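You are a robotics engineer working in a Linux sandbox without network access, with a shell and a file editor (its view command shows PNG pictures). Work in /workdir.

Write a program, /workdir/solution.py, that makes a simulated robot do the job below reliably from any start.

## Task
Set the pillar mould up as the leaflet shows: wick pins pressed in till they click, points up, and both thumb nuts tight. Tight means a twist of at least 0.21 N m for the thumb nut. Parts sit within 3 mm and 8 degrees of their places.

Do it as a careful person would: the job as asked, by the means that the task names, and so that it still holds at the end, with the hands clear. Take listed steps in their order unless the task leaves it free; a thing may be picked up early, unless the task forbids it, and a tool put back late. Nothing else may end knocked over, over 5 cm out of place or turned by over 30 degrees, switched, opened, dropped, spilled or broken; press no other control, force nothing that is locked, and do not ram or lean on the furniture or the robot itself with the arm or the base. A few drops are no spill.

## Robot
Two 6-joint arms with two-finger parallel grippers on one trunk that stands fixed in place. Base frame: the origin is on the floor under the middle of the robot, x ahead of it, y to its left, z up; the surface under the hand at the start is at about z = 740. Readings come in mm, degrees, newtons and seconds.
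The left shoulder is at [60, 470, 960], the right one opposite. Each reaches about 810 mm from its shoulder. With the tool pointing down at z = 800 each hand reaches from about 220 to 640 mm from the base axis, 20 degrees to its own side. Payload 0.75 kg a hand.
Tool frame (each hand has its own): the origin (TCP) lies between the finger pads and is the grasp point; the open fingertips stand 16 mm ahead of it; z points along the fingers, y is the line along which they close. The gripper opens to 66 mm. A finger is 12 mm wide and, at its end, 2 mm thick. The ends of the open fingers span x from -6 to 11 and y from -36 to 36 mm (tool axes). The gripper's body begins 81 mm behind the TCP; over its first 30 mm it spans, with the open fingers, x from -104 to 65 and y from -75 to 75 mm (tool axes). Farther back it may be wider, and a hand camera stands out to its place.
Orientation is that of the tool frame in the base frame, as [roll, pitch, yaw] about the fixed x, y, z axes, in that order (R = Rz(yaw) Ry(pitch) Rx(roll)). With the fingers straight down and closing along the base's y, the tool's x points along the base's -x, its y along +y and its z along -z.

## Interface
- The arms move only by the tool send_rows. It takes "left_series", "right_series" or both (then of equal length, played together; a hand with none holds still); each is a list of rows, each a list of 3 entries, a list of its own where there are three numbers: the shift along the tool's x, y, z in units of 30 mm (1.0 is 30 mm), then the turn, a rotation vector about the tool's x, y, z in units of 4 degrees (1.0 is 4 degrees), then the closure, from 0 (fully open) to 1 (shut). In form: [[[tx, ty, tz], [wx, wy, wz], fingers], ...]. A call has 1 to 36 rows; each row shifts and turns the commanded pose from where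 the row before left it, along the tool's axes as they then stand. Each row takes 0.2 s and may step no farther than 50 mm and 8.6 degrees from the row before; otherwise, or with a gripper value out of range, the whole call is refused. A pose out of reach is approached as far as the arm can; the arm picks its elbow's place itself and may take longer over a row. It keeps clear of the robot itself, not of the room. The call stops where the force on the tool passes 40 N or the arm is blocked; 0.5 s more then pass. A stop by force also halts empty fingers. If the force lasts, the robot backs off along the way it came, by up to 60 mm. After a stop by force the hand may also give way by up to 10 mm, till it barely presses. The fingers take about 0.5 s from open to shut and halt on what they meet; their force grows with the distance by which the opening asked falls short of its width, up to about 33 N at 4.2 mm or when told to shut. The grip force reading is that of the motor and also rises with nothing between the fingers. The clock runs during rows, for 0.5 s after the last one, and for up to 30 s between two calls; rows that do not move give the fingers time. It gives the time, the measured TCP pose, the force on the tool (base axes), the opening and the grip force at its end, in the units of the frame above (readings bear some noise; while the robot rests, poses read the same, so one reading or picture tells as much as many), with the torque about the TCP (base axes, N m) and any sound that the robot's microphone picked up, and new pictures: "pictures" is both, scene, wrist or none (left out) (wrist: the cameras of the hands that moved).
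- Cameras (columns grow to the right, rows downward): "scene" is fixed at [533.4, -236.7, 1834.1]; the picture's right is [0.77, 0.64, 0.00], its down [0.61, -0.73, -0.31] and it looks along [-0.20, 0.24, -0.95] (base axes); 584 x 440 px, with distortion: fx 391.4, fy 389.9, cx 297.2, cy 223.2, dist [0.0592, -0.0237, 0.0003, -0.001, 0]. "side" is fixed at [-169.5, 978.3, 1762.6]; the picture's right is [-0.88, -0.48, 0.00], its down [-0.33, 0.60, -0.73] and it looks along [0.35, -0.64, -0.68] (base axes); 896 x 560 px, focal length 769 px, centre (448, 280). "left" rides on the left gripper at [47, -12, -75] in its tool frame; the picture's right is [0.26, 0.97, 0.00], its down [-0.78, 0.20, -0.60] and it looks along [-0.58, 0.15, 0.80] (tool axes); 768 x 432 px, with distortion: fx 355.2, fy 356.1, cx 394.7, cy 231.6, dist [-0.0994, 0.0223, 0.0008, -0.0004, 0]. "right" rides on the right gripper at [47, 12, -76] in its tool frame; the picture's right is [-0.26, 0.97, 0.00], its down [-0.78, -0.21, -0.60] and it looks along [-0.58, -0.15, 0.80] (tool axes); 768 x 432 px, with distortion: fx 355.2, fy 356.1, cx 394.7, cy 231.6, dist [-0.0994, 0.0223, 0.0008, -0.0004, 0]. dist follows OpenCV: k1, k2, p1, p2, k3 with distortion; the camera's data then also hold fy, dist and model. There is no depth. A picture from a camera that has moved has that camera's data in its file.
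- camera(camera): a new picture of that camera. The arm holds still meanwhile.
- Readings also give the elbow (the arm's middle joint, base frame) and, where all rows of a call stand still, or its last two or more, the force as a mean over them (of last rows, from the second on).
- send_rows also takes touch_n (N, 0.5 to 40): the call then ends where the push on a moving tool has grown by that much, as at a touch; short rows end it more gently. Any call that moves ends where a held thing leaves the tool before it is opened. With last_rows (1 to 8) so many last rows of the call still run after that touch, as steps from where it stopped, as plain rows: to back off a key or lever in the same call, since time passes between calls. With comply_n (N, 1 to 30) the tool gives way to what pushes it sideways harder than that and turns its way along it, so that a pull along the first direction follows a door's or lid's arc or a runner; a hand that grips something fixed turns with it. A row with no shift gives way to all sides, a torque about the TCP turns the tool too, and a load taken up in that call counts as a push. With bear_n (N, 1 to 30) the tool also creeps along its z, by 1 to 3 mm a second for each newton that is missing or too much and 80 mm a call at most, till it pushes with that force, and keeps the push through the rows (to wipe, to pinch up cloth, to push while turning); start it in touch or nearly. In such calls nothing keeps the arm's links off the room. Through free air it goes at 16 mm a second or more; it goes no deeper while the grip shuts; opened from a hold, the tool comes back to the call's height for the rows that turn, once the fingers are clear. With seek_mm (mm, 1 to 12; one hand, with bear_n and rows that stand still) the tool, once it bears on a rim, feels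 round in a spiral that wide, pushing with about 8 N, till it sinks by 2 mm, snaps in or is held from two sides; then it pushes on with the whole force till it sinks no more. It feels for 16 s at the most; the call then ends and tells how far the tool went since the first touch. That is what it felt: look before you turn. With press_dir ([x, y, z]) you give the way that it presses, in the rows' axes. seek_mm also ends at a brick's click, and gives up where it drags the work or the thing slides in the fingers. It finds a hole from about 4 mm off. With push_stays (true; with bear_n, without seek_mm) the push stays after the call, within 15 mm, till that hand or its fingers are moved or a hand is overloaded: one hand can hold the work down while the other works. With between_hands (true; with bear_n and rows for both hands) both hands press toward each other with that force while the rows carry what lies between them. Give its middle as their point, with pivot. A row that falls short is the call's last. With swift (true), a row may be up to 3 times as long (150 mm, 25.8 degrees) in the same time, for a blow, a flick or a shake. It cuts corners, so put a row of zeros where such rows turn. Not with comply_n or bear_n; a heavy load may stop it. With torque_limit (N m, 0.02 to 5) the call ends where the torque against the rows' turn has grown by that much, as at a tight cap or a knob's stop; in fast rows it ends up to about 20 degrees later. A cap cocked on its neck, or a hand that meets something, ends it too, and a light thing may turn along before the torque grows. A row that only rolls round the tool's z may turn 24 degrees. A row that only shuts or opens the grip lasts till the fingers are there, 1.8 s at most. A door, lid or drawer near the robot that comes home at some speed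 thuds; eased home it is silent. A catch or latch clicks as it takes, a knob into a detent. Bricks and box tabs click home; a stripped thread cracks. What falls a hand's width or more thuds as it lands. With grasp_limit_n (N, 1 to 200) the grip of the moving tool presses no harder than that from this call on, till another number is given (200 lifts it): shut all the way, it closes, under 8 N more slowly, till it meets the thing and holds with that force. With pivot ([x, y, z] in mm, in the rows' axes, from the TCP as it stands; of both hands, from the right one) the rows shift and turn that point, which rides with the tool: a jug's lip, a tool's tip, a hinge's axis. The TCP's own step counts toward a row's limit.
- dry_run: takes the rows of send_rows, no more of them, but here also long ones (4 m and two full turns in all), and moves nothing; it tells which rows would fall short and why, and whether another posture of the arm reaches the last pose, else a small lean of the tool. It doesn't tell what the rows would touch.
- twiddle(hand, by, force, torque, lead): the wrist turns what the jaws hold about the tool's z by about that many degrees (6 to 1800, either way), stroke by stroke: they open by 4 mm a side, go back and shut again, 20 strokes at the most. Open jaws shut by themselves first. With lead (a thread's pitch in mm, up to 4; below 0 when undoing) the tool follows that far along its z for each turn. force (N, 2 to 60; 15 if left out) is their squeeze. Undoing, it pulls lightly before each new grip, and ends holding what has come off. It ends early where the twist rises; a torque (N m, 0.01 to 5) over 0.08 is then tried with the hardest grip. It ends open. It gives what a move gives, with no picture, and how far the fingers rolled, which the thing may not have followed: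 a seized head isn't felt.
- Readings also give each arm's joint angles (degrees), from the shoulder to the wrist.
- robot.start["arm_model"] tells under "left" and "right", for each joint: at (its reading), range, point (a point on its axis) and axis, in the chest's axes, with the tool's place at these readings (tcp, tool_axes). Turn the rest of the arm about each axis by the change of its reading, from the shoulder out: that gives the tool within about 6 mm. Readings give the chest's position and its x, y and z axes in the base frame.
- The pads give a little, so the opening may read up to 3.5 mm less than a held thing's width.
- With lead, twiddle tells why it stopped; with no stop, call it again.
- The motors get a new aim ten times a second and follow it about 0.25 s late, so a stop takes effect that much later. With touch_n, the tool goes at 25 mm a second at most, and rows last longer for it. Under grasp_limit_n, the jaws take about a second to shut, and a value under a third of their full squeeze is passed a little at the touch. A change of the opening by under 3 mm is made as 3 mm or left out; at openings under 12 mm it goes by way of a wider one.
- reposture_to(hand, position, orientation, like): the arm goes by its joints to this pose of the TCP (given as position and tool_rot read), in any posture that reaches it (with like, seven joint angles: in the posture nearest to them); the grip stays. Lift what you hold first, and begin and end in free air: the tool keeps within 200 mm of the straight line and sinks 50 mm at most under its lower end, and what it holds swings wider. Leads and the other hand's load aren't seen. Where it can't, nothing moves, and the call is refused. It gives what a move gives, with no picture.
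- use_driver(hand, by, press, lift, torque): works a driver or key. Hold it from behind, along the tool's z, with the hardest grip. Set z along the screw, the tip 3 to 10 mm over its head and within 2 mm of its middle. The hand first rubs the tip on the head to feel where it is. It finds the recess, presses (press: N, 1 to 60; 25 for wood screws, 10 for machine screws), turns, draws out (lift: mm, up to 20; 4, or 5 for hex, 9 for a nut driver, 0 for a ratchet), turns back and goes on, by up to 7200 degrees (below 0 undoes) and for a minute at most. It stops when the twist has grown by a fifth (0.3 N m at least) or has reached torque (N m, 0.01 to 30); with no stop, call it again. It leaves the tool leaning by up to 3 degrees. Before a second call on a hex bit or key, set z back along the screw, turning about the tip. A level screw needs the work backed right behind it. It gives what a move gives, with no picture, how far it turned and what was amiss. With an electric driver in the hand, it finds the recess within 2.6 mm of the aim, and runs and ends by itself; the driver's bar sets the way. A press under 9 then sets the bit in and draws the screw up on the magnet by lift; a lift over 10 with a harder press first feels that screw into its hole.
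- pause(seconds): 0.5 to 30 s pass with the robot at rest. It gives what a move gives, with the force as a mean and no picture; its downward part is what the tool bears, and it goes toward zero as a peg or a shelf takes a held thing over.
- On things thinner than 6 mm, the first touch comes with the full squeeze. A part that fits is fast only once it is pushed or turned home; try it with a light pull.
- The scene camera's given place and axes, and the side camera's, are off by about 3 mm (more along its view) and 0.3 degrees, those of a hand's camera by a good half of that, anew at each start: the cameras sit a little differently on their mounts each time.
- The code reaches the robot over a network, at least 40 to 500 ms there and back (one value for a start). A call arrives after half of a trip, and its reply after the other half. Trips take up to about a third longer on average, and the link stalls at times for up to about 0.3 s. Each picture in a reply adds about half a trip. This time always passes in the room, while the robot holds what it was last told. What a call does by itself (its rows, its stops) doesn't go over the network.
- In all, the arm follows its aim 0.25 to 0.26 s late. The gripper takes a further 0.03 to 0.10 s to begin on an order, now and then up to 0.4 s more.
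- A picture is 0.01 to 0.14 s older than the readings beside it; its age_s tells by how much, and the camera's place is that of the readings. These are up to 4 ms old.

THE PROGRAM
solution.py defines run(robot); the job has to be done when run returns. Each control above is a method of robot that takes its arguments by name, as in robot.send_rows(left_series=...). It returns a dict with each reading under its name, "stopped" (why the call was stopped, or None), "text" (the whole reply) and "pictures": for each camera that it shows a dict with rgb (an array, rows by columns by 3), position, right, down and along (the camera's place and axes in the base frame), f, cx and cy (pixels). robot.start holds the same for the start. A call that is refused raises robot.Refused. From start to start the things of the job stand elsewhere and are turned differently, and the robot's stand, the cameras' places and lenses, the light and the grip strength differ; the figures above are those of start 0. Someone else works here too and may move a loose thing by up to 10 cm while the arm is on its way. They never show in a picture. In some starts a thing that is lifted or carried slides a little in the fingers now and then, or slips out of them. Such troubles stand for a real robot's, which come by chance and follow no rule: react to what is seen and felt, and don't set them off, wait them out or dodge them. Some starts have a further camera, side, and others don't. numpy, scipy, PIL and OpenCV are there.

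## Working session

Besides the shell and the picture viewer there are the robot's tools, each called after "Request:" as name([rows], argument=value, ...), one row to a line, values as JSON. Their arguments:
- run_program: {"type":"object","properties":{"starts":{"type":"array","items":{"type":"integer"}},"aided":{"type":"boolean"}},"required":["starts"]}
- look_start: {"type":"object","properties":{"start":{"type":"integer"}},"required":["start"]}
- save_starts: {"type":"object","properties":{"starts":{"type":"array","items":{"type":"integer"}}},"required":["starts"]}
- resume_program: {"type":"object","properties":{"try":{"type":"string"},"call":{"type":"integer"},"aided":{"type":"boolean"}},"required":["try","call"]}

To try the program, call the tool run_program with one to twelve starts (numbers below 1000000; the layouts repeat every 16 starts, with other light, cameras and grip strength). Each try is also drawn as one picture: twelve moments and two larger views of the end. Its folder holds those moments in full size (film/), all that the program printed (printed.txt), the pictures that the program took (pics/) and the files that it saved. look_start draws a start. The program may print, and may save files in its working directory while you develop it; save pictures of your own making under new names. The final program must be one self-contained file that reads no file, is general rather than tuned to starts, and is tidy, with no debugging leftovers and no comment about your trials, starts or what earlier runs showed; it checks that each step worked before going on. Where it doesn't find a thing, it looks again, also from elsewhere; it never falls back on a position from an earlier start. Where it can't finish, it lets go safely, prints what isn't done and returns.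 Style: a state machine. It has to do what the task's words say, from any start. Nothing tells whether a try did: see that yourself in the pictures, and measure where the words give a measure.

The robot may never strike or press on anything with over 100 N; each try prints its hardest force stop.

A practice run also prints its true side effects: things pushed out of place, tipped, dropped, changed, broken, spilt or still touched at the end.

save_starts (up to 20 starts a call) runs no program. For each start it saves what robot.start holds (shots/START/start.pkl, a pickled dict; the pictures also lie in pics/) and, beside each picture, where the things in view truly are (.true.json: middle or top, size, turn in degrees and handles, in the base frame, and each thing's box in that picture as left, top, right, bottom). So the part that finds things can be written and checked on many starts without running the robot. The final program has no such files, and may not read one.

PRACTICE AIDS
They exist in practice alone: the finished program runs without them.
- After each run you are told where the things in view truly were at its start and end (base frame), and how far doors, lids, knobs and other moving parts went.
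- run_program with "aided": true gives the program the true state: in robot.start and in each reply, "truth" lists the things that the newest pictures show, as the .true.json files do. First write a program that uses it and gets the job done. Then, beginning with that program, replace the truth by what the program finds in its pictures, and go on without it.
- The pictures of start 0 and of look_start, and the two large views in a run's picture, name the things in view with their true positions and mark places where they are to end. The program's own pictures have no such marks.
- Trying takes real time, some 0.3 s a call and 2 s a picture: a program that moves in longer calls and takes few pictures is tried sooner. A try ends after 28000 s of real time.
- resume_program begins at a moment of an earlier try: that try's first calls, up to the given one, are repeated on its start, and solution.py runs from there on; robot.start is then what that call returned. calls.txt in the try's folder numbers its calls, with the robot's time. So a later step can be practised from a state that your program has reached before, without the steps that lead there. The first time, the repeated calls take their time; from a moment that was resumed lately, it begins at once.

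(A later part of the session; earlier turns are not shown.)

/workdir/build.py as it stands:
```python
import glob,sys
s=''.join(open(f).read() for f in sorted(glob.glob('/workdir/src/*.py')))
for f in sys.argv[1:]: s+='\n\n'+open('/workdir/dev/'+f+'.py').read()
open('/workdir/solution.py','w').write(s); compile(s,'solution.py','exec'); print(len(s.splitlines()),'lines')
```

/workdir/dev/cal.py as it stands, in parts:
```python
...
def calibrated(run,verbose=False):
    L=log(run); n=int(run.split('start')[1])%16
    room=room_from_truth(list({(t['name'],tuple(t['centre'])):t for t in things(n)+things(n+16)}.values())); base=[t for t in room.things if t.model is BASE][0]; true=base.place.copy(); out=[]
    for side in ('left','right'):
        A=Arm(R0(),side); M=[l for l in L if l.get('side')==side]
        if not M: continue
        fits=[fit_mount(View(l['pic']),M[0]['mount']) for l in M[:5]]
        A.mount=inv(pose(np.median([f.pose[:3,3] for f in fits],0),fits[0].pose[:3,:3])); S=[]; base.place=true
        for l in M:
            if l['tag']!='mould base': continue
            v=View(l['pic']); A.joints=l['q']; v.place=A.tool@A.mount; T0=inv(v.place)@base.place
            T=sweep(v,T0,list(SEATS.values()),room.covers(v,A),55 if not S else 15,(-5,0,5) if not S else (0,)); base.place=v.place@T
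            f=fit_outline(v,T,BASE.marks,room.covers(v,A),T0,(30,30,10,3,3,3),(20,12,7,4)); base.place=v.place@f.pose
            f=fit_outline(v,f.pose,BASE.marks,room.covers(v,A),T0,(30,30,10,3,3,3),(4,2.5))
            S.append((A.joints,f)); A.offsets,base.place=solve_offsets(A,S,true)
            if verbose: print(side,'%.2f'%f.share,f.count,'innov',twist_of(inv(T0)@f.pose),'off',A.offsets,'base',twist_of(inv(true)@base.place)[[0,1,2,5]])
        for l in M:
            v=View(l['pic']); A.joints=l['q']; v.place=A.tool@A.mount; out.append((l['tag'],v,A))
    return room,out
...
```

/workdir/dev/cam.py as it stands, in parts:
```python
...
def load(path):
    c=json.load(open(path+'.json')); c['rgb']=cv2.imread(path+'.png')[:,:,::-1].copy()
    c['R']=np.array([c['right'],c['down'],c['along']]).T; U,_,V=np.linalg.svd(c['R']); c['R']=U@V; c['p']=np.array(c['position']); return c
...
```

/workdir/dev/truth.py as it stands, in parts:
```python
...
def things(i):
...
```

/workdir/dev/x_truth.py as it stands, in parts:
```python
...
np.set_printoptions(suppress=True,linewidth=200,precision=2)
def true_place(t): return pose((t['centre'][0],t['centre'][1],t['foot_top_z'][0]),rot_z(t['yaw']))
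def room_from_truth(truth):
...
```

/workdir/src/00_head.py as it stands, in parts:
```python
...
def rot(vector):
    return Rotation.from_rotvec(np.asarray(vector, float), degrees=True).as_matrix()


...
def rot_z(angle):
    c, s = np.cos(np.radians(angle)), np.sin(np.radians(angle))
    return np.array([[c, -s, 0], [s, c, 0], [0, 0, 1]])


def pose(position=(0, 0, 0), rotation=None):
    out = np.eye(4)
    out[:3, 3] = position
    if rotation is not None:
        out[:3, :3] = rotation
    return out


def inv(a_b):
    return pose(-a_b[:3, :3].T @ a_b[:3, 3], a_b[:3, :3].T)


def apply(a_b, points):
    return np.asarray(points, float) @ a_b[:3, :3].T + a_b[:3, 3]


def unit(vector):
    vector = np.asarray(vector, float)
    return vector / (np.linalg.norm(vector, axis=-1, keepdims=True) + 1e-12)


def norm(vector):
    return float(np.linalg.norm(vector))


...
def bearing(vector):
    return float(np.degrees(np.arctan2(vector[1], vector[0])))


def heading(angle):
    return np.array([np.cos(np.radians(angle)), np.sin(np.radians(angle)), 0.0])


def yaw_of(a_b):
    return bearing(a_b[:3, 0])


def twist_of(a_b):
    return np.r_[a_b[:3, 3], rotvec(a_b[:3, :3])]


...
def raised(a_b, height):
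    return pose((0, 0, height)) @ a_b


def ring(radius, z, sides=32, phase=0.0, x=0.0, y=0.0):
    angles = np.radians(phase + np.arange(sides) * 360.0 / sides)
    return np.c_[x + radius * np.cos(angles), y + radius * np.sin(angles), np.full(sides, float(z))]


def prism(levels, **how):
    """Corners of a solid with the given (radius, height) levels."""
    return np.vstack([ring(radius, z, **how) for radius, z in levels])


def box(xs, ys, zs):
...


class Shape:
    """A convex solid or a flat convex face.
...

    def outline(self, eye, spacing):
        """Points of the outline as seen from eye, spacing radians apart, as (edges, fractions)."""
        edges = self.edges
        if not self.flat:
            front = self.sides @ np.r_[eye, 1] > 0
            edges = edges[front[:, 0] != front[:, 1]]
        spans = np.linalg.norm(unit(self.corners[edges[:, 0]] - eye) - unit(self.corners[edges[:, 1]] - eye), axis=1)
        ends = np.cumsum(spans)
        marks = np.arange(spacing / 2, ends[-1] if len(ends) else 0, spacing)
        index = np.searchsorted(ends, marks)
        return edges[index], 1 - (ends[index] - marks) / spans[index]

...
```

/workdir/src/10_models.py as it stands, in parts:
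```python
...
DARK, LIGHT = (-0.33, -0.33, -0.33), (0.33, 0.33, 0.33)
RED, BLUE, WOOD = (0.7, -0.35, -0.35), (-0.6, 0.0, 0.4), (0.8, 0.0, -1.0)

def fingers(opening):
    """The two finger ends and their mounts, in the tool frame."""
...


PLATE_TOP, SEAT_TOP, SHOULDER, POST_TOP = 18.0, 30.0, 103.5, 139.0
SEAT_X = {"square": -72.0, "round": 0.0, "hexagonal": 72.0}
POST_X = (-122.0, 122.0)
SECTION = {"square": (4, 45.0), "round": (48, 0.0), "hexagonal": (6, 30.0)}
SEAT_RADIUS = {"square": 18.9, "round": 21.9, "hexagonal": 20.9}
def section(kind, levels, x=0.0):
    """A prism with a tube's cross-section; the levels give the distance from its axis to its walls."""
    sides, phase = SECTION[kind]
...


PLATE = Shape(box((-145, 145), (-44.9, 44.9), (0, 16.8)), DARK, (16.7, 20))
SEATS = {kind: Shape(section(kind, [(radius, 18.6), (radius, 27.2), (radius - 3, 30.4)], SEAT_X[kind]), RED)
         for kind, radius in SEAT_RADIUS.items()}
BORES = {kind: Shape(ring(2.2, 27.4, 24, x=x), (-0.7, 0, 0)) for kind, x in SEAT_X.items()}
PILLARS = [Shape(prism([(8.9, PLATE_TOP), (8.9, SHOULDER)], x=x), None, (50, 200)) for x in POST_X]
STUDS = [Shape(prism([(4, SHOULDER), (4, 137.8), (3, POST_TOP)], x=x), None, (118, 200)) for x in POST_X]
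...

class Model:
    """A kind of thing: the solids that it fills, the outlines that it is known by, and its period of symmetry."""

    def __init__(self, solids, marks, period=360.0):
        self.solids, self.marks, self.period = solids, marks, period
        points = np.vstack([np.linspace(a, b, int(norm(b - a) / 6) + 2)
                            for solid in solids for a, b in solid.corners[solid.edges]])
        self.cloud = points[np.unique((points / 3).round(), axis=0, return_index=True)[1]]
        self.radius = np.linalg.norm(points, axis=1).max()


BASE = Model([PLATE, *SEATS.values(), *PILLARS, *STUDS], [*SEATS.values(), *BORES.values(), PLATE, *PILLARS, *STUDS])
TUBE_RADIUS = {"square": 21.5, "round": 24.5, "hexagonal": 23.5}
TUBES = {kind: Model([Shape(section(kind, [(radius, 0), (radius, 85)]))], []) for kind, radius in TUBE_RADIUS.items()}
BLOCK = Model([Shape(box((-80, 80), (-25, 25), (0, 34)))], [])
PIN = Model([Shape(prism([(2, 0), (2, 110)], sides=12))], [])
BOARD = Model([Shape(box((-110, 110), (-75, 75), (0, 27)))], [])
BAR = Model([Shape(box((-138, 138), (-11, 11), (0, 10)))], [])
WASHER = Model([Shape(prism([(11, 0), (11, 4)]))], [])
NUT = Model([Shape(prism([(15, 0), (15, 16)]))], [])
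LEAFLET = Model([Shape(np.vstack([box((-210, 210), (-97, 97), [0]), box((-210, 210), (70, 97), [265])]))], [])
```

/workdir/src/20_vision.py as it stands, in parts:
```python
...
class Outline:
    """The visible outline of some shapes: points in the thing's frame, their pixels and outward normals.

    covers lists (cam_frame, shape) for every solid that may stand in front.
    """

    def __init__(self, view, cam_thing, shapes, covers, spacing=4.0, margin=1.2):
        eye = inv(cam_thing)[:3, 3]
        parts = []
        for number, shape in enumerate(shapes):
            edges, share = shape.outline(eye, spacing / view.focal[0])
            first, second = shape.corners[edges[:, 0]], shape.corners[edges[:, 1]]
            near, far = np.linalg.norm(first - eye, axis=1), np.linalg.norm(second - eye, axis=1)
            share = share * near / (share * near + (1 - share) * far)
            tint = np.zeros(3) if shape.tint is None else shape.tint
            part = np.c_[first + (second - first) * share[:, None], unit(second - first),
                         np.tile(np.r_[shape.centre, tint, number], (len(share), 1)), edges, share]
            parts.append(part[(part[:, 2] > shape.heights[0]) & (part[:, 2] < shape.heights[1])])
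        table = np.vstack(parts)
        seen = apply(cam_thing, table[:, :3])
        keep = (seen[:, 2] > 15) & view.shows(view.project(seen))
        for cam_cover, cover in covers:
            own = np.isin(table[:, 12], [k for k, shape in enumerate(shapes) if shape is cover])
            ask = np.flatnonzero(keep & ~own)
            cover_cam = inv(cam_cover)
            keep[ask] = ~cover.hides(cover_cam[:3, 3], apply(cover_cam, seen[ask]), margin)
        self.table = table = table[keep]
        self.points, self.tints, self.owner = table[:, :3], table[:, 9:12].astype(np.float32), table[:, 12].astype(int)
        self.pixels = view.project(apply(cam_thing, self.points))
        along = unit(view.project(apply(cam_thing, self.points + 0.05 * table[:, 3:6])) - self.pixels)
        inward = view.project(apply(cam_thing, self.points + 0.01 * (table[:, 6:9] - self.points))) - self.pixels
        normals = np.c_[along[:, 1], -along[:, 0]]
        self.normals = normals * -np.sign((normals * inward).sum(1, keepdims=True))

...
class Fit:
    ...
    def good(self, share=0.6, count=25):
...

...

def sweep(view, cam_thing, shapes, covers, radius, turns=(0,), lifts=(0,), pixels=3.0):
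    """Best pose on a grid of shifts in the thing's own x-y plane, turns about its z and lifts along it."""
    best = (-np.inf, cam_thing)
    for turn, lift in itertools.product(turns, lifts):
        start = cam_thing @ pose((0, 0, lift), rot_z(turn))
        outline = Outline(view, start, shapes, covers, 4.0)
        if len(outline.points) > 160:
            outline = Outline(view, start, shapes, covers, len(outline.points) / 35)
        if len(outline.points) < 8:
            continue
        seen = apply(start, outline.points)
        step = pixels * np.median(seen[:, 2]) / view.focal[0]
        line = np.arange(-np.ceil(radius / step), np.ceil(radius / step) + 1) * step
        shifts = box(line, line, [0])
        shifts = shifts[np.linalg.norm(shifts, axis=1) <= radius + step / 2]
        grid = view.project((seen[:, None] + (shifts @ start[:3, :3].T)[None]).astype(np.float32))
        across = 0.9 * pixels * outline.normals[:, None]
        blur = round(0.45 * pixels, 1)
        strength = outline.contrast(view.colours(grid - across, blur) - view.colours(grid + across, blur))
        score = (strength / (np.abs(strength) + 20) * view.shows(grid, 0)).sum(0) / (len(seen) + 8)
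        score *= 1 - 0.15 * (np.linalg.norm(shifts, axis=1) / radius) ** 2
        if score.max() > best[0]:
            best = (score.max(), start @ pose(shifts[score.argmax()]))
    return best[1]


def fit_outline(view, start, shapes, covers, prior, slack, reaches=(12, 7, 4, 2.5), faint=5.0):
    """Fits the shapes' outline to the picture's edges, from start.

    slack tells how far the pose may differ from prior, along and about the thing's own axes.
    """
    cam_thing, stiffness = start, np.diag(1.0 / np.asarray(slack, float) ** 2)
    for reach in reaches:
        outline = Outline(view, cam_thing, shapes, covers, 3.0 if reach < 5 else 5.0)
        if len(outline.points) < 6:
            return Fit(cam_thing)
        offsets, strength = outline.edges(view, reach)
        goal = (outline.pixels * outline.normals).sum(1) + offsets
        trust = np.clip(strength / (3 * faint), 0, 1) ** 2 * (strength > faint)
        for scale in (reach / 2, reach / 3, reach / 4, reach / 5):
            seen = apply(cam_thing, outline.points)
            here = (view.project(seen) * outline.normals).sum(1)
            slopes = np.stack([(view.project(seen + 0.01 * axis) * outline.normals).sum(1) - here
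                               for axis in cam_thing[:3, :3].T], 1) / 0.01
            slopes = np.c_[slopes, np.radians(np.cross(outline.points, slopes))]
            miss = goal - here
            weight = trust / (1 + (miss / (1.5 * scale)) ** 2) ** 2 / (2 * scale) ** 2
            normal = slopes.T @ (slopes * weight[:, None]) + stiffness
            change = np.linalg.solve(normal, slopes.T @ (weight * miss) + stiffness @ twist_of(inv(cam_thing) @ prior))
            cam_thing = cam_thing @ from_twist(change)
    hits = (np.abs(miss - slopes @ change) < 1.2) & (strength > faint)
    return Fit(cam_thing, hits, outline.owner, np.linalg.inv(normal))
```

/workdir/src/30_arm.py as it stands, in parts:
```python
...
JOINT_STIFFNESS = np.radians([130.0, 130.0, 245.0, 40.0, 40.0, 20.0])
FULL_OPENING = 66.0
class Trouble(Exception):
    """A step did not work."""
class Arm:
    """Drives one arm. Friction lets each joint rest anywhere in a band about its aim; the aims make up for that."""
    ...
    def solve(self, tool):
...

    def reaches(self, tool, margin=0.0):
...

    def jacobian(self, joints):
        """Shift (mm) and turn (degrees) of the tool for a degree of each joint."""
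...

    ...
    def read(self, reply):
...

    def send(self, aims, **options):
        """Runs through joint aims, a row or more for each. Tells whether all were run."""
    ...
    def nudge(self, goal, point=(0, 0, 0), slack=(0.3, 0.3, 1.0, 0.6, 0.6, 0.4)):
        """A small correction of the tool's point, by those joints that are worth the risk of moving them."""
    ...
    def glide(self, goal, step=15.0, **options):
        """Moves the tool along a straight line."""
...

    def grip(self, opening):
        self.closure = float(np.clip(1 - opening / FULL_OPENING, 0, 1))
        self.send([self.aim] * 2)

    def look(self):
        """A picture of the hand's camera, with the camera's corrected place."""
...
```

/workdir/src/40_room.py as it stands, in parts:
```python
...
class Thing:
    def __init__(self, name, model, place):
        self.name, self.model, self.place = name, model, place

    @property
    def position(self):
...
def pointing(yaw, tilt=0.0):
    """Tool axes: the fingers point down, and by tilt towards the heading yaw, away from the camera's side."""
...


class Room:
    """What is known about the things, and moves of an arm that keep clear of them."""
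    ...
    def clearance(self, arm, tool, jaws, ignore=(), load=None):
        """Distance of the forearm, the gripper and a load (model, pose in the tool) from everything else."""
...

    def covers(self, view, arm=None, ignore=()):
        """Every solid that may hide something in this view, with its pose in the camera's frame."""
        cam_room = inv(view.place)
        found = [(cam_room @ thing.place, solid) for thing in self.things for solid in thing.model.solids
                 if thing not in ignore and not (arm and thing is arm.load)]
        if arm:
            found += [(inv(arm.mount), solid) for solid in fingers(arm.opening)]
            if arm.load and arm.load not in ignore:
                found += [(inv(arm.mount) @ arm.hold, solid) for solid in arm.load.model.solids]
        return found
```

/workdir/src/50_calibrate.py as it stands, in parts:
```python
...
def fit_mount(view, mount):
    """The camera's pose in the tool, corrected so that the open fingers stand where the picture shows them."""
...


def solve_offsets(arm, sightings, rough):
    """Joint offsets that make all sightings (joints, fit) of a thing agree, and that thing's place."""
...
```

View /workdir/tmp/a.png

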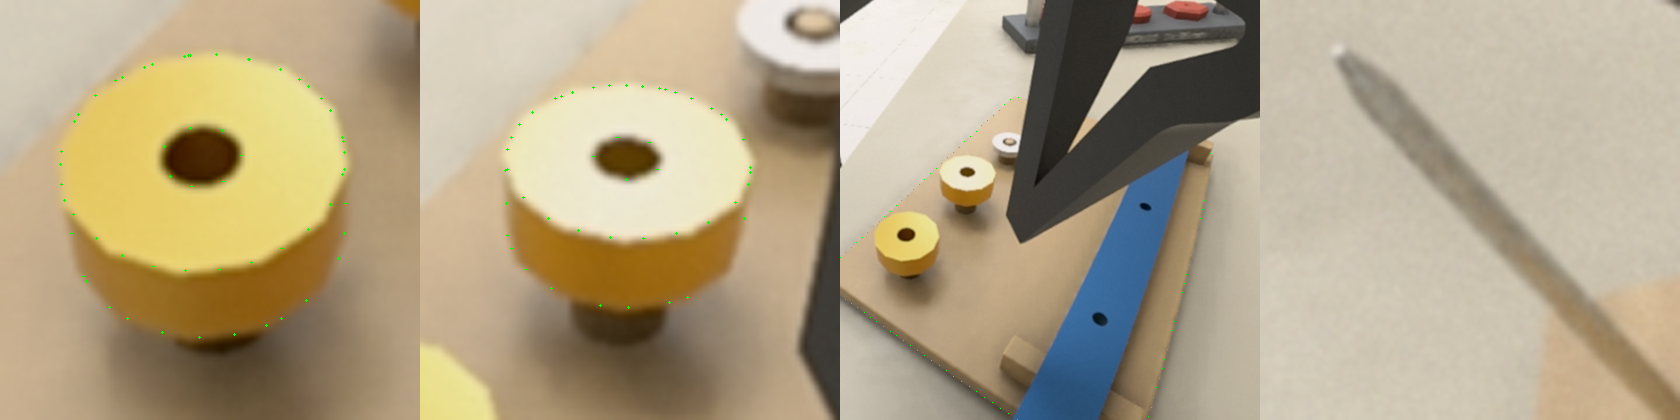

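```bash
cd /workdir && python3 - <<'EOF'
s=open('src/00_head.py').read()
s=s.replace('''    def outline(self, eye, spacing):''','''    def moved(self, place):
        """This shape after a shift and a turn about z."""
        return Shape(apply(place, self.corners), self.tint, np.add(self.heights, place[2, 3]))

    def outline(self, eye, spacing):''')
s=s.replace('''def ring(radius''','''def at_height(a_b, height):
    return raised(a_b, height - a_b[2, 3])


def levelled(a_b):
    return pose(a_b[:3, 3], rot_z(yaw_of(a_b)))


def lean_of(a_b):
    return float(np.degrees(np.arccos(np.clip(a_b[2, 2], -1, 1))))


def ring(radius''')
open('src/00_head.py','w').write(s)

s=open('src/10_models.py').read()
s=s[:s.index("class Model:")]
s=s.replace("RED, BLUE, WOOD = (0.7, -0.35, -0.35), (-0.6, 0.0, 0.4), (0.8, 0.0, -1.0)","RED, BLUE, WOOD, YELLOW = (0.7, -0.35, -0.35), (-0.6, 0.0, 0.4), (0.8, 0.0, -1.0), (0.5, 0.5, -1.0)")
s+='''class Model:
    """A kind of thing: the solids that it fills and the outlines that it is known by.

    It looks the same after a turn by period. It is held at the height grip, across width, and is free
    of its holder and its place when it is lift above them.
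    """

    def __init__(self, solids, marks, period=360.0, grip=0.0, width=0.0, lift=0.0, across=0.0):
        self.solids, self.marks, self.period = solids, marks, period
        self.grip, self.width, self.lift, self.across = grip, width, lift, across
        points = np.vstack([np.linspace(a, b, int(norm(b - a) / 6) + 2)
                            for solid in solids for a, b in solid.corners[solid.edges]])
        self.cloud = points[np.unique((points / 3).round(), axis=0, return_index=True)[1]]
        self.radius = np.linalg.norm(points, axis=1).max()
        self.height = points[:, 2].max()

    def plus(self, other, place):
        """This model with another one fixed on it."""
        moved = {shape: shape.moved(place) for shape in other.solids + other.marks}
        return Model(self.solids + [moved[shape] for shape in other.solids],
                     self.marks + [moved[shape] for shape in other.marks])


def simple_model(body, faces=(), **how):
    return Model([body], [body, *faces], **how)


BASE = Model([PLATE, *SEATS.values(), *PILLARS, *STUDS], [*SEATS.values(), *BORES.values(), PLATE, *PILLARS, *STUDS])
TUBES = {kind: simple_model(Shape(section(kind, [(radius + 2.5, 0), (radius + 2.5, 85)])),
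                            [Shape(section(kind, [(radius + 0.45, 85)]), DARK)],
                            period=max(360 / SECTION[kind][0], 15), grip=78, width=2 * radius + 5, lift=20)
         for kind, radius in SEAT_RADIUS.items()}
PIN = simple_model(Shape(prism([(2, 0), (2, 103), (0.5, 110)], sides=16)), period=15, grip=95, width=4, lift=38)
BAR = simple_model(Shape(box((-138, 138), (-11, 11), (0, 10)), BLUE),
                   [Shape(ring(2.75, 10, x=x)) for x in SEAT_X.values()] + [Shape(ring(4.6, 10, x=x)) for x in POST_X],
                   period=180, grip=12, width=22, lift=25, across=90)
WASHER = simple_model(Shape(prism([(11.1, 0), (11.1, 4)]), (0, 0, 1)), [Shape(ring(4.45, 4))],
                      period=15, grip=14, width=22, lift=20)
WHEEL = Shape(prism([(14.85, 5), (14.85, 16)]), YELLOW)
NUT = Model([WHEEL, Shape(prism([(8, 0), (8, 5)], sides=12))],
            [WHEEL, Shape(ring(4.2, 16)), Shape(ring(14.85, 16), (0.5, 0.5, -0.3))], period=15, grip=16, width=29, lift=22)
PIN_X = (-50.0, 0.0, 50.0)
BLOCK = simple_model(Shape(box((-79.8, 79.8), (-24.7, 24.7), (0, 34)), WOOD),
                     [Shape(ring(4, 34, x=x), DARK) for x in PIN_X], period=180)
PLANK = Shape(box((-110, 110), (-75, 75), (0, 12)), WOOD)
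PEG_X = {WASHER: (-81.0, -27.0), NUT: (27.0, 81.0)}
BOARD = Model([PLANK] + [Shape(box((x - 8, x + 8), (15, 72), (12, 26))) for x in (-95, 95)]
              + [Shape(prism([(6, 12), (6, 22)], sides=8, x=x, y=-40)) for xs in PEG_X.values() for x in xs], [PLANK])
LEAFLET = Model([Shape(np.vstack([box((-210, 210), (-97, 97), [0]), box((-210, 210), (70, 97), [265])]))], [])
'''
open('src/10_models.py','w').write(s)

s=open('src/20_vision.py').read()
s=s.replace('''    covers lists (cam_frame, shape) for every solid that may stand in front.
''','''    covers lists (cam_frame, shape) for every solid that may stand in front, with no pose for the thing's own.
''')
s=s.replace('''            own = np.isin(table[:, 12], [k for k, shape in enumerate(shapes) if shape is cover])
            ask = np.flatnonzero(keep & ~own)
            cover_cam = inv(cam_cover)
''','''            own = [k for k, shape in enumerate(shapes) if cam_cover is None and cover.distance(shape.centre) < 0.01]
            ask = np.flatnonzero(keep & ~np.isin(table[:, 12], own))
            cover_cam = inv(cam_thing if cam_cover is None else cam_cover)
''')
s=s.replace('''def sweep(view, cam_thing, shapes, covers, radius, turns=(0,), lifts=(0,), pixels=3.0):
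    """Best pose on a grid of shifts in the thing's own x-y plane, turns about its z and lifts along it."""
    best = (-np.inf, cam_thing)
    for turn, lift in itertools.product(turns, lifts):
        start = cam_thing @ pose((0, 0, lift), rot_z(turn))
''','''def sweep(view, cam_thing, shapes, covers, radius, turns=(0,), pixels=3.0, frame=np.eye(4)):
    """Best pose on a grid of shifts in the x-y plane of a frame on the thing, and of turns about its z."""
    best, plane = (-np.inf, cam_thing), (cam_thing @ frame)[:3, :3]
    for turn in turns:
        start = cam_thing @ frame @ pose(rotation=rot_z(turn)) @ inv(frame)
''')
s=s.replace("(shifts @ start[:3, :3].T)[None]","(shifts @ plane.T)[None]").replace("start @ pose(shifts[score.argmax()]))","pose(plane @ shifts[score.argmax()]) @ start)")
s=s.replace("reaches=(12, 7, 4, 2.5), faint=5.0):","reaches=(12, 7, 4, 2.5), frame=np.eye(4), faint=5.0):")
s=s.replace("along and about the thing's own axes.","along and about the axes of a frame on the thing.")
s=s.replace('''    cam_thing, stiffness = start, np.diag(1.0 / np.asarray(slack, float) ** 2)
''','''    carry = np.kron(np.eye(2), frame[:3, :3].T)
    carry[:3, 3:] = frame[:3, :3].T @ np.radians(np.cross(np.eye(3), frame[:3, 3])).T
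    carry /= np.asarray(slack, float)[:, None]
    cam_thing, stiffness = start, carry.T @ carry
''')
open('src/20_vision.py','w').write(s)

s=open('src/40_room.py').read()
s=s.replace('''        self.name, self.model, self.place = name, model, place
''','''        self.name, self.model, self.place = name, model, place
        self.foot = place[2, 3]
''')
a=s.index("    def covers(")
s=s[:a]+'''    def covers(self, view, arm, target):
        """Every solid that may hide the target in this view, with its pose in the camera's frame."""
        cam_room = inv(view.place)
        found = [(inv(arm.mount), solid) for solid in fingers(arm.opening)] if arm else []
        for thing in self.things:
            place = inv(arm.mount) @ arm.hold if arm and thing is arm.load else cam_room @ thing.place
            found += [(None if thing is target else place, solid) for solid in thing.model.solids]
        return found

    def sight(self, view, arm, thing, radius=8.0, turns=(0,)):
        """Finds a standing thing near its known place, and notes where it is."""
        cam_room, covers, marks = inv(view.place), self.covers(view, arm, thing), thing.model.marks
        prior = cam_room @ at_height(levelled(thing.place), thing.foot)
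        start = sweep(view, prior, marks, covers, radius, turns, 2.0 if radius < 15 else 3.0)
        fit = fit_outline(view, start, marks, covers, start, (6, 6, 1.5, 0.3, 0.3, 4), (7, 4, 2.5, 2.5))
        if fit.good():
            thing.place = view.place @ fit.pose
        return fit
'''
open('src/40_room.py','w').write(s)

s=open('src/30_arm.py').read()
s=s.replace('''    def grip(self, opening):''','''    def settle(self, goal, point=(0, 0, 0), across=0.6, along=1.5, tries=8):
        """Nudges the tool's point to within so many mm of its goal, sideways and in height."""
        for _ in range(tries):
            miss = apply(goal, point) - apply(self.tool, point)
            if norm(miss[:2]) < across and abs(miss[2]) < along and norm(twist_of(inv(goal) @ self.tool)[3:]) < 1:
                return True
            self.nudge(goal, point, (across / 2, across / 2, along / 2, 0.5, 0.5, 0.4))
        return False

    def press(self, goal, force):
        """Pushes down on what the tool rests on, and keeps the tool over goal."""
        joints = self.solve(at_height(goal, self.tool[2, 3]))
        slopes = self.jacobian(joints)
        torque = -force * np.degrees(slopes[2]) / 1000
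        lean = np.clip(np.linalg.solve(slopes, [0, 0, -20, 0, 0, 0]), -1, 1) * (force > 0)
        aim = joints - self.sag + 0.5 * lean * self.play + torque / JOINT_STIFFNESS
        return self.send([(self.aim + aim) / 2, aim, aim])

    def grip(self, opening):''')
open('src/30_arm.py','w').write(s)
EOF
cat > src/60_skills.py <<'EOF'


# ---------------------------------------------------------------- picking and placing

TILTS = (0, 5, 10, 15, 20, 25, 30)


def rest_pose(arm):
    return pose(arm.shoulder + 270 * heading(-55 * arm.mirror) + (0, 0, 90), pointing(-55 * arm.mirror))


def grasp_of(model, turn, tilt):
    """The tool's pose in the frame of a thing that it holds."""
    axes = pointing(model.across + 90 + turn, tilt)
    return pose(np.array([0, 0, model.grip - 8]) - axes @ (0 if model is NUT else 2, 0, 8), axes)


def jaw_gap(model):
    return min(model.width + 22, FULL_OPENING)


class Hands:
    """What the two arms can do with the things in the room."""

    def __init__(self, robot):
        self.robot, self.room = robot, Room()
        self.arms = self.left, self.right = Arm(robot, "left"), Arm(robot, "right")

    def park(self, arm):
        if norm(arm.tool[:3, 3] - rest_pose(arm)[:3, 3]) > 60:
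            self.room.travel(arm, rest_pose(arm))

    def travel(self, arm, goal):
        self.park(self.left if arm is self.right else self.right)
        self.room.travel(arm, goal)

    def best_grasp(self, arm, thing, place, tilt, opening, lift):
        """The best way to hold the thing at place, clear of the others and in reach up to lift: (cost, grasp) or None."""
        options, jaws = [], fingers(opening)
        for turn in np.arange(0, 360, thing.model.period):
            grasp = grasp_of(thing.model, turn, tilt)
            tool = place @ grasp
            if arm.reaches(tool, 3) and arm.reaches(raised(tool, lift), 2):
                space = min(self.room.clearance(arm, raised(tool, up), jaws, [thing]) for up in (0, lift / 2, lift))
                if space > 1:
                    options.append((60 / min(space, 20) + (arm.solve(tool)[5] / 70) ** 2, grasp))
        return min(options, key=lambda option: option[0], default=None)

    def plan(self, arm, thing, goal, lift, tilts=TILTS):
        """Grasps for taking the thing and for setting it at goal, with the tool as upright as can be, or None."""
        for tilt in tilts:
            take = self.best_grasp(arm, thing, levelled(thing.place), tilt, jaw_gap(thing.model), max(thing.model.lift, 38))
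            leave = take and self.best_grasp(arm, thing, goal, tilt, thing.model.width + 10, lift)
            if leave:
                return take[1], leave[1]
        return None

    def pick(self, arm, thing, grasp):
        model = thing.model
        arm.grip(FULL_OPENING)
        self.travel(arm, raised(levelled(thing.place) @ grasp, 38 + model.height - model.grip))
        if not self.sight(arm, thing).good():
            raise Trouble("the %s is not where it was" % thing.name)
        arm.closure = 1 - jaw_gap(model) / FULL_OPENING
        above = raised(thing.place @ grasp, 22 + model.height - model.grip)
        arm.glide(above, 8)
        arm.settle(above, across=1.5, along=3)
        if not self.sight(arm, thing).good():
            raise Trouble("the %s is not where it was" % thing.name)
        arm.glide(raised(thing.place @ grasp, 3), 6)
        arm.settle(thing.place @ grasp, across=0.7, along=1.0)
        arm.grip(0)
        if abs(arm.opening - model.width) > 3.6:
            raise Trouble("the fingers missed the %s" % thing.name)
        arm.load, arm.hold = thing, inv(arm.tool) @ thing.place
        arm.hold[1, 3] -= apply(arm.hold, (0, 0, model.grip - 8))[1]
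        arm.glide(pose(thing.place[:3, 2] * model.lift) @ arm.tool, 5)

    def sight(self, arm, thing, view=None):
        view = view or arm.look()
        if thing.model is not PIN:
            return self.room.sight(view, arm, thing)
        covers, hole = self.room.covers(view, arm, thing), pose((0, 0, 26))
        prior = inv(view.place) @ thing.place
        start = sweep(view, prior, PIN.marks, covers, 7, pixels=2.0)
        fit = fit_outline(view, start, PIN.marks, covers, prior, (2.5, 2.5, 1, 2, 2, 0.01), (9, 6, 4, 2.5), hole)
        if fit.good():
            thing.place = view.place @ fit.pose
        return fit

    def check_hold(self, arm, view):
        """Finds how the load sits between the fingers."""
        covers, marks = self.room.covers(view, arm, arm.load), arm.load.model.marks
        prior, pads = inv(arm.mount) @ arm.hold, inv(arm.hold) @ pose((2, 0, 10), rot((90, 0, 0)))
        start = sweep(view, prior, marks, covers, 4, (0, -2, 2), 2.0, pads)
        fit = fit_outline(view, start, marks, covers, prior, (2, 2, 0.5, 3, 1, 3), (7, 4, 2.5, 2.5), pads)
        if fit.good(0.5, 15):
            arm.hold = arm.mount @ fit.pose
        return fit

    def lower(self, arm, goal, point, step=2.5, give=2.0):
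        """Goes down to goal in short steps, till the load rests on something. Tells how far above goal it ends."""
        height = arm.tool[2, 3]
        while height > goal[2, 3] and arm.tool[2, 3] < height + give:
            height = max(min(height, arm.tool[2, 3]) - step, goal[2, 3])
            known = arm.sag.copy(), arm.play.copy()
            arm.nudge(at_height(goal, height), point, (0.3, 0.3, 0.6, 0.5, 0.5, 0.4))
            if arm.tool[2, 3] > height + give:
                arm.sag, arm.play = known
        return arm.tool[2, 3] - goal[2, 3]

    def calibrate(self, arm, base):
        """Looks at the base from several sides, to learn how far the arm's readings are off."""
        target, goals = base.position + (0, 0, 30), []
        for swing, tilts in ((0, (15, 30, 45)), (-40, (-10, 5, 20, 35)), (-85, (15, 0, 30)), (40, (20, 5, 35)), (85, (-10, 5, 20))):
            for share, tilt, distance in itertools.product((1, 0.8, 0.6, 0.4, 0.2), tilts, (300, 360, 430)):
                axes = pointing(bearing(target - arm.shoulder) + swing * share, tilt)
                goal = pose(target - axes @ (unit((-0.4, -0.11 * arm.mirror, 0.9)) * distance + arm.mount[:3, 3]), axes)
                if arm.reaches(goal, 3) and self.room.clearance(arm, goal, fingers(FULL_OPENING)) > 45:
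                    goals.append(goal)
                    break
        mounts, sightings, rough = [], [], base.place
        for goal in goals:
            self.travel(arm, goal)
            view = arm.look()
            mounts += [fit.pose for fit in [fit_mount(view, arm.mount)] if fit.good()]
            if mounts:
                arm.mount = inv(pose(np.median(mounts, axis=0)[:3, 3], mounts[0][:3, :3]))
            covers, prior = self.room.covers(view, arm, base), inv(arm.tool @ arm.mount) @ base.place
            start = sweep(view, prior, BASE.marks[:3], covers, *((15, (0,)) if sightings else (60, (0, -5, 5))))
            fit = fit_outline(view, start, BASE.marks, covers, prior, (30, 30, 10, 3, 3, 5), (20, 12, 7, 4, 2.5))
            if fit.good(0.75, 100):
                sightings.append((arm.joints, fit))
                arm.offsets, base.place = solve_offsets(arm, sightings, rough)
        return len(sightings) >= 3
EOF
cd dev && python3 - <<'EOF'
from truth import *
leaf={3:(802,34,-99)}
out={}
for i in range(16):
    T=list({(t['name'],tuple(t['centre'])):t for t in things(i)+things(i+16)}.values())
    out[i]=[(t['name'],t['centre'][0],t['centre'][1],t['foot_top_z'][0],t['yaw']) for t in T]
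    if not any(t['name']=='leaflet' for t in T):
        b=[t for t in T if t['name']=='mould base'][0]; l=leaf.get(i,(min(b['centre'][0]+270,790),b['centre'][1]-30,-92)); out[i].append(('leaflet',l[0],l[1],740,l[2]))
    print(i,len(out[i]),end='; ')
open('x_layouts.py','w').write('LAYOUTS='+repr(out)+'\n')
EOF
cat > x_log.py <<'EOF'
import pickle,sys,time
np.set_printoptions(suppress=True,linewidth=200,precision=2)
_LOG=open('log.txt','w'); _N=[0]; _STATE={'truth':None}
def note(*a): print(_N[0],*a,file=_LOG,flush=True)
def _chain():
    f=sys._getframe(2); n=[]
    while f and f.f_code.co_name!='run': n.append(f.f_code.co_name); f=f.f_back
    return '<'.join([x for x in n if x not in('send','follow','wrapped')][:3])
class Spy:
    def __init__(s,robot): s.r=robot; s.start=robot.start; s.Refused=robot.Refused; s.n=0
    def __getattr__(s,name):
        def call(**kw):
            r=getattr(s.r,name)(**kw); _N[0]+=1
            if r.get('truth'): _STATE['truth']=r['truth']
            if name=='camera': note('camera',kw['camera'],_chain()); return r
            side=kw.get('hand') or ('left' if 'left_series' in kw else 'right')
            extra=[l for l in r['text'].split('\n') if l and not l.startswith(('t:','left_','right_','chest','picture','truth')) and 'joints allow' not in l]
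            note(_chain(),side[0],'t%.0f'%r['t'],np.array(r[side+'_position']),'F',np.array(r[side+'_wrist_force']).round(),'w',r[side+'_gripper_width'],r['stopped'] or '',' | '.join(extra)[:300])
            return r
        return call
_fit=fit_outline
def fit_outline(view,start,shapes,covers,prior,*a,**k):
    f=_fit(view,start,shapes,covers,prior,*a,**k); who=sys._getframe(1).f_code.co_name
    if who=='fit_mount' or view.size[0]!=768: return f
    note('   fit',who,'%.2f'%f.share,f.count,'d',twist_of(inv(prior)@f.pose).round(1))
    if not hasattr(view,'im'): view.im=cv2.resize(view.rgb[:,:,::-1].astype(np.uint8),None,fx=2,fy=2,interpolation=cv2.INTER_CUBIC); view.n=_N[0]
    for p in (Outline(view,f.pose,shapes,covers,4).pixels+0.5)*2-0.5: cv2.circle(view.im,(int(round(p[0])),int(round(p[1]))),1,(0,255,0) if f.share>0.6 else (255,0,255),-1)
    cv2.imwrite('fit_%04d.jpg'%view.n,view.im[::-1,::-1],[cv2.IMWRITE_JPEG_QUALITY,88])
    return f
def tru(name,near=None):
    T=[t for t in _STATE['truth'] or [] if name in t['name']]
    if near is not None: T=sorted(T,key=lambda t:norm(np.array(t['centre'][:2])-near[:2]))[:1]
    return [(t['centre'],t['yaw'],t['tilt']) for t in T]
EOF
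cat > x_setup.py <<'EOF'
def setup(robot):
    H=Hands(Spy(robot)); seen=[t for t in robot.start['truth']]
    lay=max(LAYOUTS.values(),key=lambda L:sum((t['name'],t['centre'][0],t['centre'][1]) in [l[:3] for l in L] for t in seen))
    M={'mould base':BASE,'bridge bar':BAR,'washer':WASHER,'wick pin':PIN,'thumb nut':NUT,'parts board':BOARD,'pin block':BLOCK,'leaflet':LEAFLET}
    M.update({k+' mould tube':v for k,v in TUBES.items()})
    H.room.things=[Thing(n,M[n],pose((x,y,z),rot_z(a))) for n,x,y,z,a in lay]
    for A in H.arms: H.park(A)
    return H,(lambda m:[t for t in H.room.things if t.model is m])
EOF
cat > x_pins.py <<'EOF'
def run(robot):
    H,of=setup(robot); A=H.left; base=of(BASE)[0]
    H.calibrate(A,base); note(A.offsets)
    for pin,x in zip(of(PIN),SEAT_X.values()):
        site=pose((x,0,SEAT_TOP))
        take,leave=H.plan(A,pin,base.place@raised(site,-22),45)
        H.pick(A,pin,take); note('hold',twist_of(A.hold@take),tru('wick pin',A.tool[:3,3]))
        site=site@leave@inv(take)
        H.travel(A,raised(base.place@site,20)@inv(A.hold))
        for h in (8,3):
            v=A.look(); H.check_hold(A,v); H.sight(A,base,v); g=base.place@site@inv(A.hold)
            if h==8: A.glide(raised(g,h),5)
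            A.settle(raised(g,h),A.hold[:3,3])
        v=A.look(); H.check_hold(A,v); H.sight(A,base,v)
        left=H.lower(A,raised(g,-30),A.hold[:3,3]); note('lowered to',left-30,tru('wick pin',A.tool[:3,3]))
        for F in (3,6,9,12,15,18,21,24):
            A.press(g,F); note('press',F,twist_of(inv(base.place@site)@A.tool@A.hold),tru('wick pin',A.tool[:3,3]))
            if 'click' in A.reply['text']: break
        A.press(g,0); A.grip(20); A.glide(raised(A.tool,45),8); A.load=None
        pin.place=base.place@pose((x,0,10)); H.sight(A,pin); note(tru('wick pin',A.tool[:3,3]))
EOF
cd .. && python3 build.py x_layouts x_log x_setup x_pins
```

```text
0 18; 1 15; 2 15; 3 15; 4 15; 5 15; 6 15; 7 15; 8 19; 9 17; 10 15; 11 14; 12 15; 13 17; 14 15; 15 15; 935 lines
```

Request:
run_program(starts=[15], aided=true)

```text
start 15: the program crashed; ended at 15 s after 2 calls; force stops 0; side effects: none; picture: runs/013_start15/film.png
truly, at the start (base frame, mm): mould base middle [353.0, 91.0, 809.0], turned -74.0 degrees; square mould tube middle [554.0, 524.0, 782.0], turned 88.0 degrees; round mould tube middle [686.0, 318.0, 782.0], turned -11.0 degrees; hexagonal mould tube middle [560.0, 175.0, 782.0], turned 160.0 degrees; bridge bar middle [542.0, -216.0, 771.0], turned -103.0 degrees; washer middle [478.0, -118.0, 764.0], turned -103.0 degrees; washer middle [465.0, -171.0, 764.0], turned -103.0 degrees; wick pin middle [470.0, 428.0, 803.0], turned -107.0 degrees; wick pin middle [455.0, 380.0, 803.0], turned -107.0 degrees; wick pin middle [440.0, 332.0, 803.0], turned -107.0 degrees; thumb nut middle [453.0, -223.0, 770.0], turned -103.0 degrees; thumb nut middle [440.0, -276.0, 770.0], turned -103.0 degrees; pin block middle [457.0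, 380.0, 757.0], turned -107.0 degrees; parts board middle [498.0, -206.0, 753.0], turned -103.0 degrees; leaflet middle [747.0, -9.0, 873.0], turned -80.0 degrees
truly, at the end (base frame, mm): mould base middle [353.0, 91.0, 809.0], turned -74.0 degrees; square mould tube middle [554.0, 524.0, 782.0], turned 88.0 degrees; round mould tube middle [686.0, 318.0, 782.0], turned -11.0 degrees; hexagonal mould tube middle [560.0, 175.0, 782.0], turned 160.0 degrees; bridge bar middle [542.0, -216.0, 771.0], turned -103.0 degrees; washer middle [478.0, -118.0, 764.0], turned -103.0 degrees; washer middle [465.0, -171.0, 764.0], turned -103.0 degrees; wick pin middle [470.0, 428.0, 803.0], turned -107.0 degrees; wick pin middle [455.0, 380.0, 803.0], turned -107.0 degrees; wick pin middle [440.0, 332.0, 803.0], turned -107.0 degrees; thumb nut middle [453.0, -223.0, 770.0], turned -103.0 degrees; thumb nut middle [440.0, -276.0, 770.0], turned -103.0 degrees
Traceback (most recent call last):
  File "solution.py", line 917, in run
    H,of=setup(robot); A=H.left; base=of(BASE)[0]
         ~~~~~^^^^^^^
  File "solution.py", line 912, in setup
    for A in H.arms: H.park(A)
                     ~~~~~~^^^
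  File "solution.py", line 761, in park
    self.room.travel(arm, rest_pose(arm))
    ~~~~~~~~~~~~~~~~^^^^^^^^^^^^^^^^^^^^^
  File "solution.py", line 681, in travel
    raise Trouble("the %s arm was stopped on its way" % arm.side)
<run_path>.Trouble: the right arm was stopped on its way
```

```bash
cd /workdir && head -c 9000 runs/013_start15/log.txt
```

```text
1 travel<park<setup l t6 [ 213.7  690.5 1048.8] F [ 7. 10.  4.] w 66.0  
2 travel<park<setup r t15 [ 267.9 -661.5 1047.8] F [ 3. -4.  4.] w 66.0 stopped in row 36 (right hand): the arm was blocked (hand on something outside); the commanded pose is now the measured one stops so far: 1 | stopped in row 36 (right hand): the arm was blocked (hand on something outside); the commanded pose is now the measured one
```

```bash
cd /workdir && ls runs/013_start15/film | tail -4; rm -f tmp/a.png; python3 -c "
import cv2
im=cv2.imread('runs/013_start15/film.png'); print(im.shape); h=im.shape[0]; cv2.imwrite('tmp/a.png',im[int(h*0.58):])"; grep -o '"side".\{0,10\}' shots/15/pics/000_side.json
```

```text
08_15s.png
09_15s.png
10_15s.png
11_15s.png
(1000, 1280, 3)
```

View /workdir/tmp/a.png

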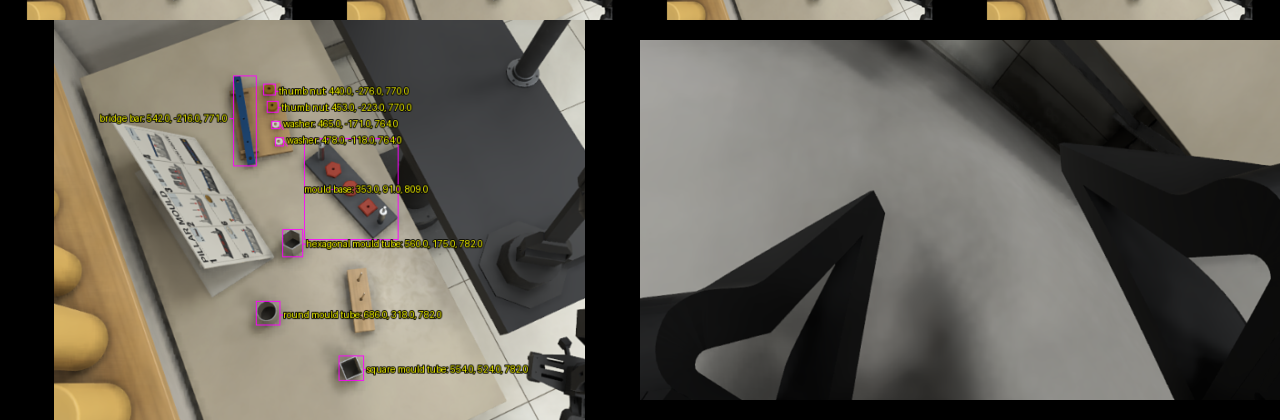

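```bash
cd /workdir && python3 - <<'EOF'
s=open('src/60_skills.py').read()
s=s.replace('''def rest_pose(arm):
    return pose(arm.shoulder + 270 * heading(-55 * arm.mirror) + (0, 0, 90), pointing(-55 * arm.mirror))''','''def rest_pose(arm, swing=0.0):
    return pose(arm.shoulder + 175 * heading(swing * arm.mirror) + (0, 0, 100), pointing(swing * arm.mirror))''')
open('src/60_skills.py','w').write(s)
exec(open('dev/x_layouts.py').read())
import numpy as np
for i,L in LAYOUTS.items():
    o=[]
    for l in L:
        if not any(l[0]==m[0] and abs(l[1]-m[1])+abs(l[2]-m[2])<12 for m in o): o.append(l)
    if not any(l[0]=='pin block' for l in o):
        P=[l for l in o if l[0]=='wick pin']; o.append(('pin block',float(np.mean([p[1] for p in P]))+2,float(np.mean([p[2] for p in P])),740,P[0][4]))
    LAYOUTS[i]=o; print(len(o),end=' ')
open('dev/x_layouts.py','w').write('LAYOUTS='+repr(LAYOUTS)+'\n')
EOF
python3 build.py x_layouts x_log x_setup x_pins
```

```text
15 15 15 15 15 15 15 15 15 15 15 15 15 15 15 15 935 lines
```

Request:
run_program(starts=[15], aided=true)

```text
start 15: the program ran to its end; ended at 171 s after 121 calls; force stops 2, the hardest at 60 N; side effects: none; picture: runs/014_start15/film.png
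truly, at the start (base frame, mm): mould base middle [353.0, 91.0, 809.0], turned -74.0 degrees; square mould tube middle [554.0, 524.0, 782.0], turned 88.0 degrees; round mould tube middle [686.0, 318.0, 782.0], turned -11.0 degrees; hexagonal mould tube middle [560.0, 175.0, 782.0], turned 160.0 degrees; bridge bar middle [542.0, -216.0, 771.0], turned -103.0 degrees; washer middle [478.0, -118.0, 764.0], turned -103.0 degrees; washer middle [465.0, -171.0, 764.0], turned -103.0 degrees; wick pin middle [470.0, 428.0, 803.0], turned -107.0 degrees; wick pin middle [455.0, 380.0, 803.0], turned -107.0 degrees; wick pin middle [440.0, 332.0, 803.0], turned -107.0 degrees; thumb nut middle [453.0, -223.0, 770.0], turned -103.0 degrees; thumb nut middle [440.0, -276.0, 770.0], turned -103.0 degrees; pin block middle [457.0, 380.0, 757.0], turned -107.0 degrees; parts board middle [498.0, -206.0, 753.0], turned -103.0 degrees; leaflet middle [747.0, -9.0, 873.0], turned -80.0 degrees
truly, at the end (base frame, mm): mould base middle [365.0, 71.0, 809.0], turned -73.0 degrees; square mould tube middle [554.0, 524.0, 782.0], turned 88.0 degrees; round mould tube middle [686.0, 318.0, 782.0], turned -11.0 degrees; hexagonal mould tube middle [560.0, 175.0, 782.0], turned 160.0 degrees; bridge bar middle [542.0, -216.0, 771.0], turned -103.0 degrees; washer middle [478.0, -118.0, 764.0], turned -103.0 degrees; washer middle [465.0, -171.0, 764.0], turned -103.0 degrees; wick pin middle [344.0, 140.0, 813.0], turned -161.0 degrees; wick pin middle [340.0, 114.0, 772.0], turned -148.0 degrees; wick pin middle [352.0, 58.0, 772.0], turned -147.0 degrees; thumb nut middle [453.0, -223.0, 770.0], turned -103.0 degrees; thumb nut middle [440.0, -276.0, 770.0], turned -103.0 degrees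; parts board middle [498.0, -206.0, 753.0], turned -103.0 degrees; leaflet middle [747.0, -9.0, 873.0], turned -80.0 degrees; pin block middle [456.0, 380.0, 757.0], turned -108.0 degrees
```

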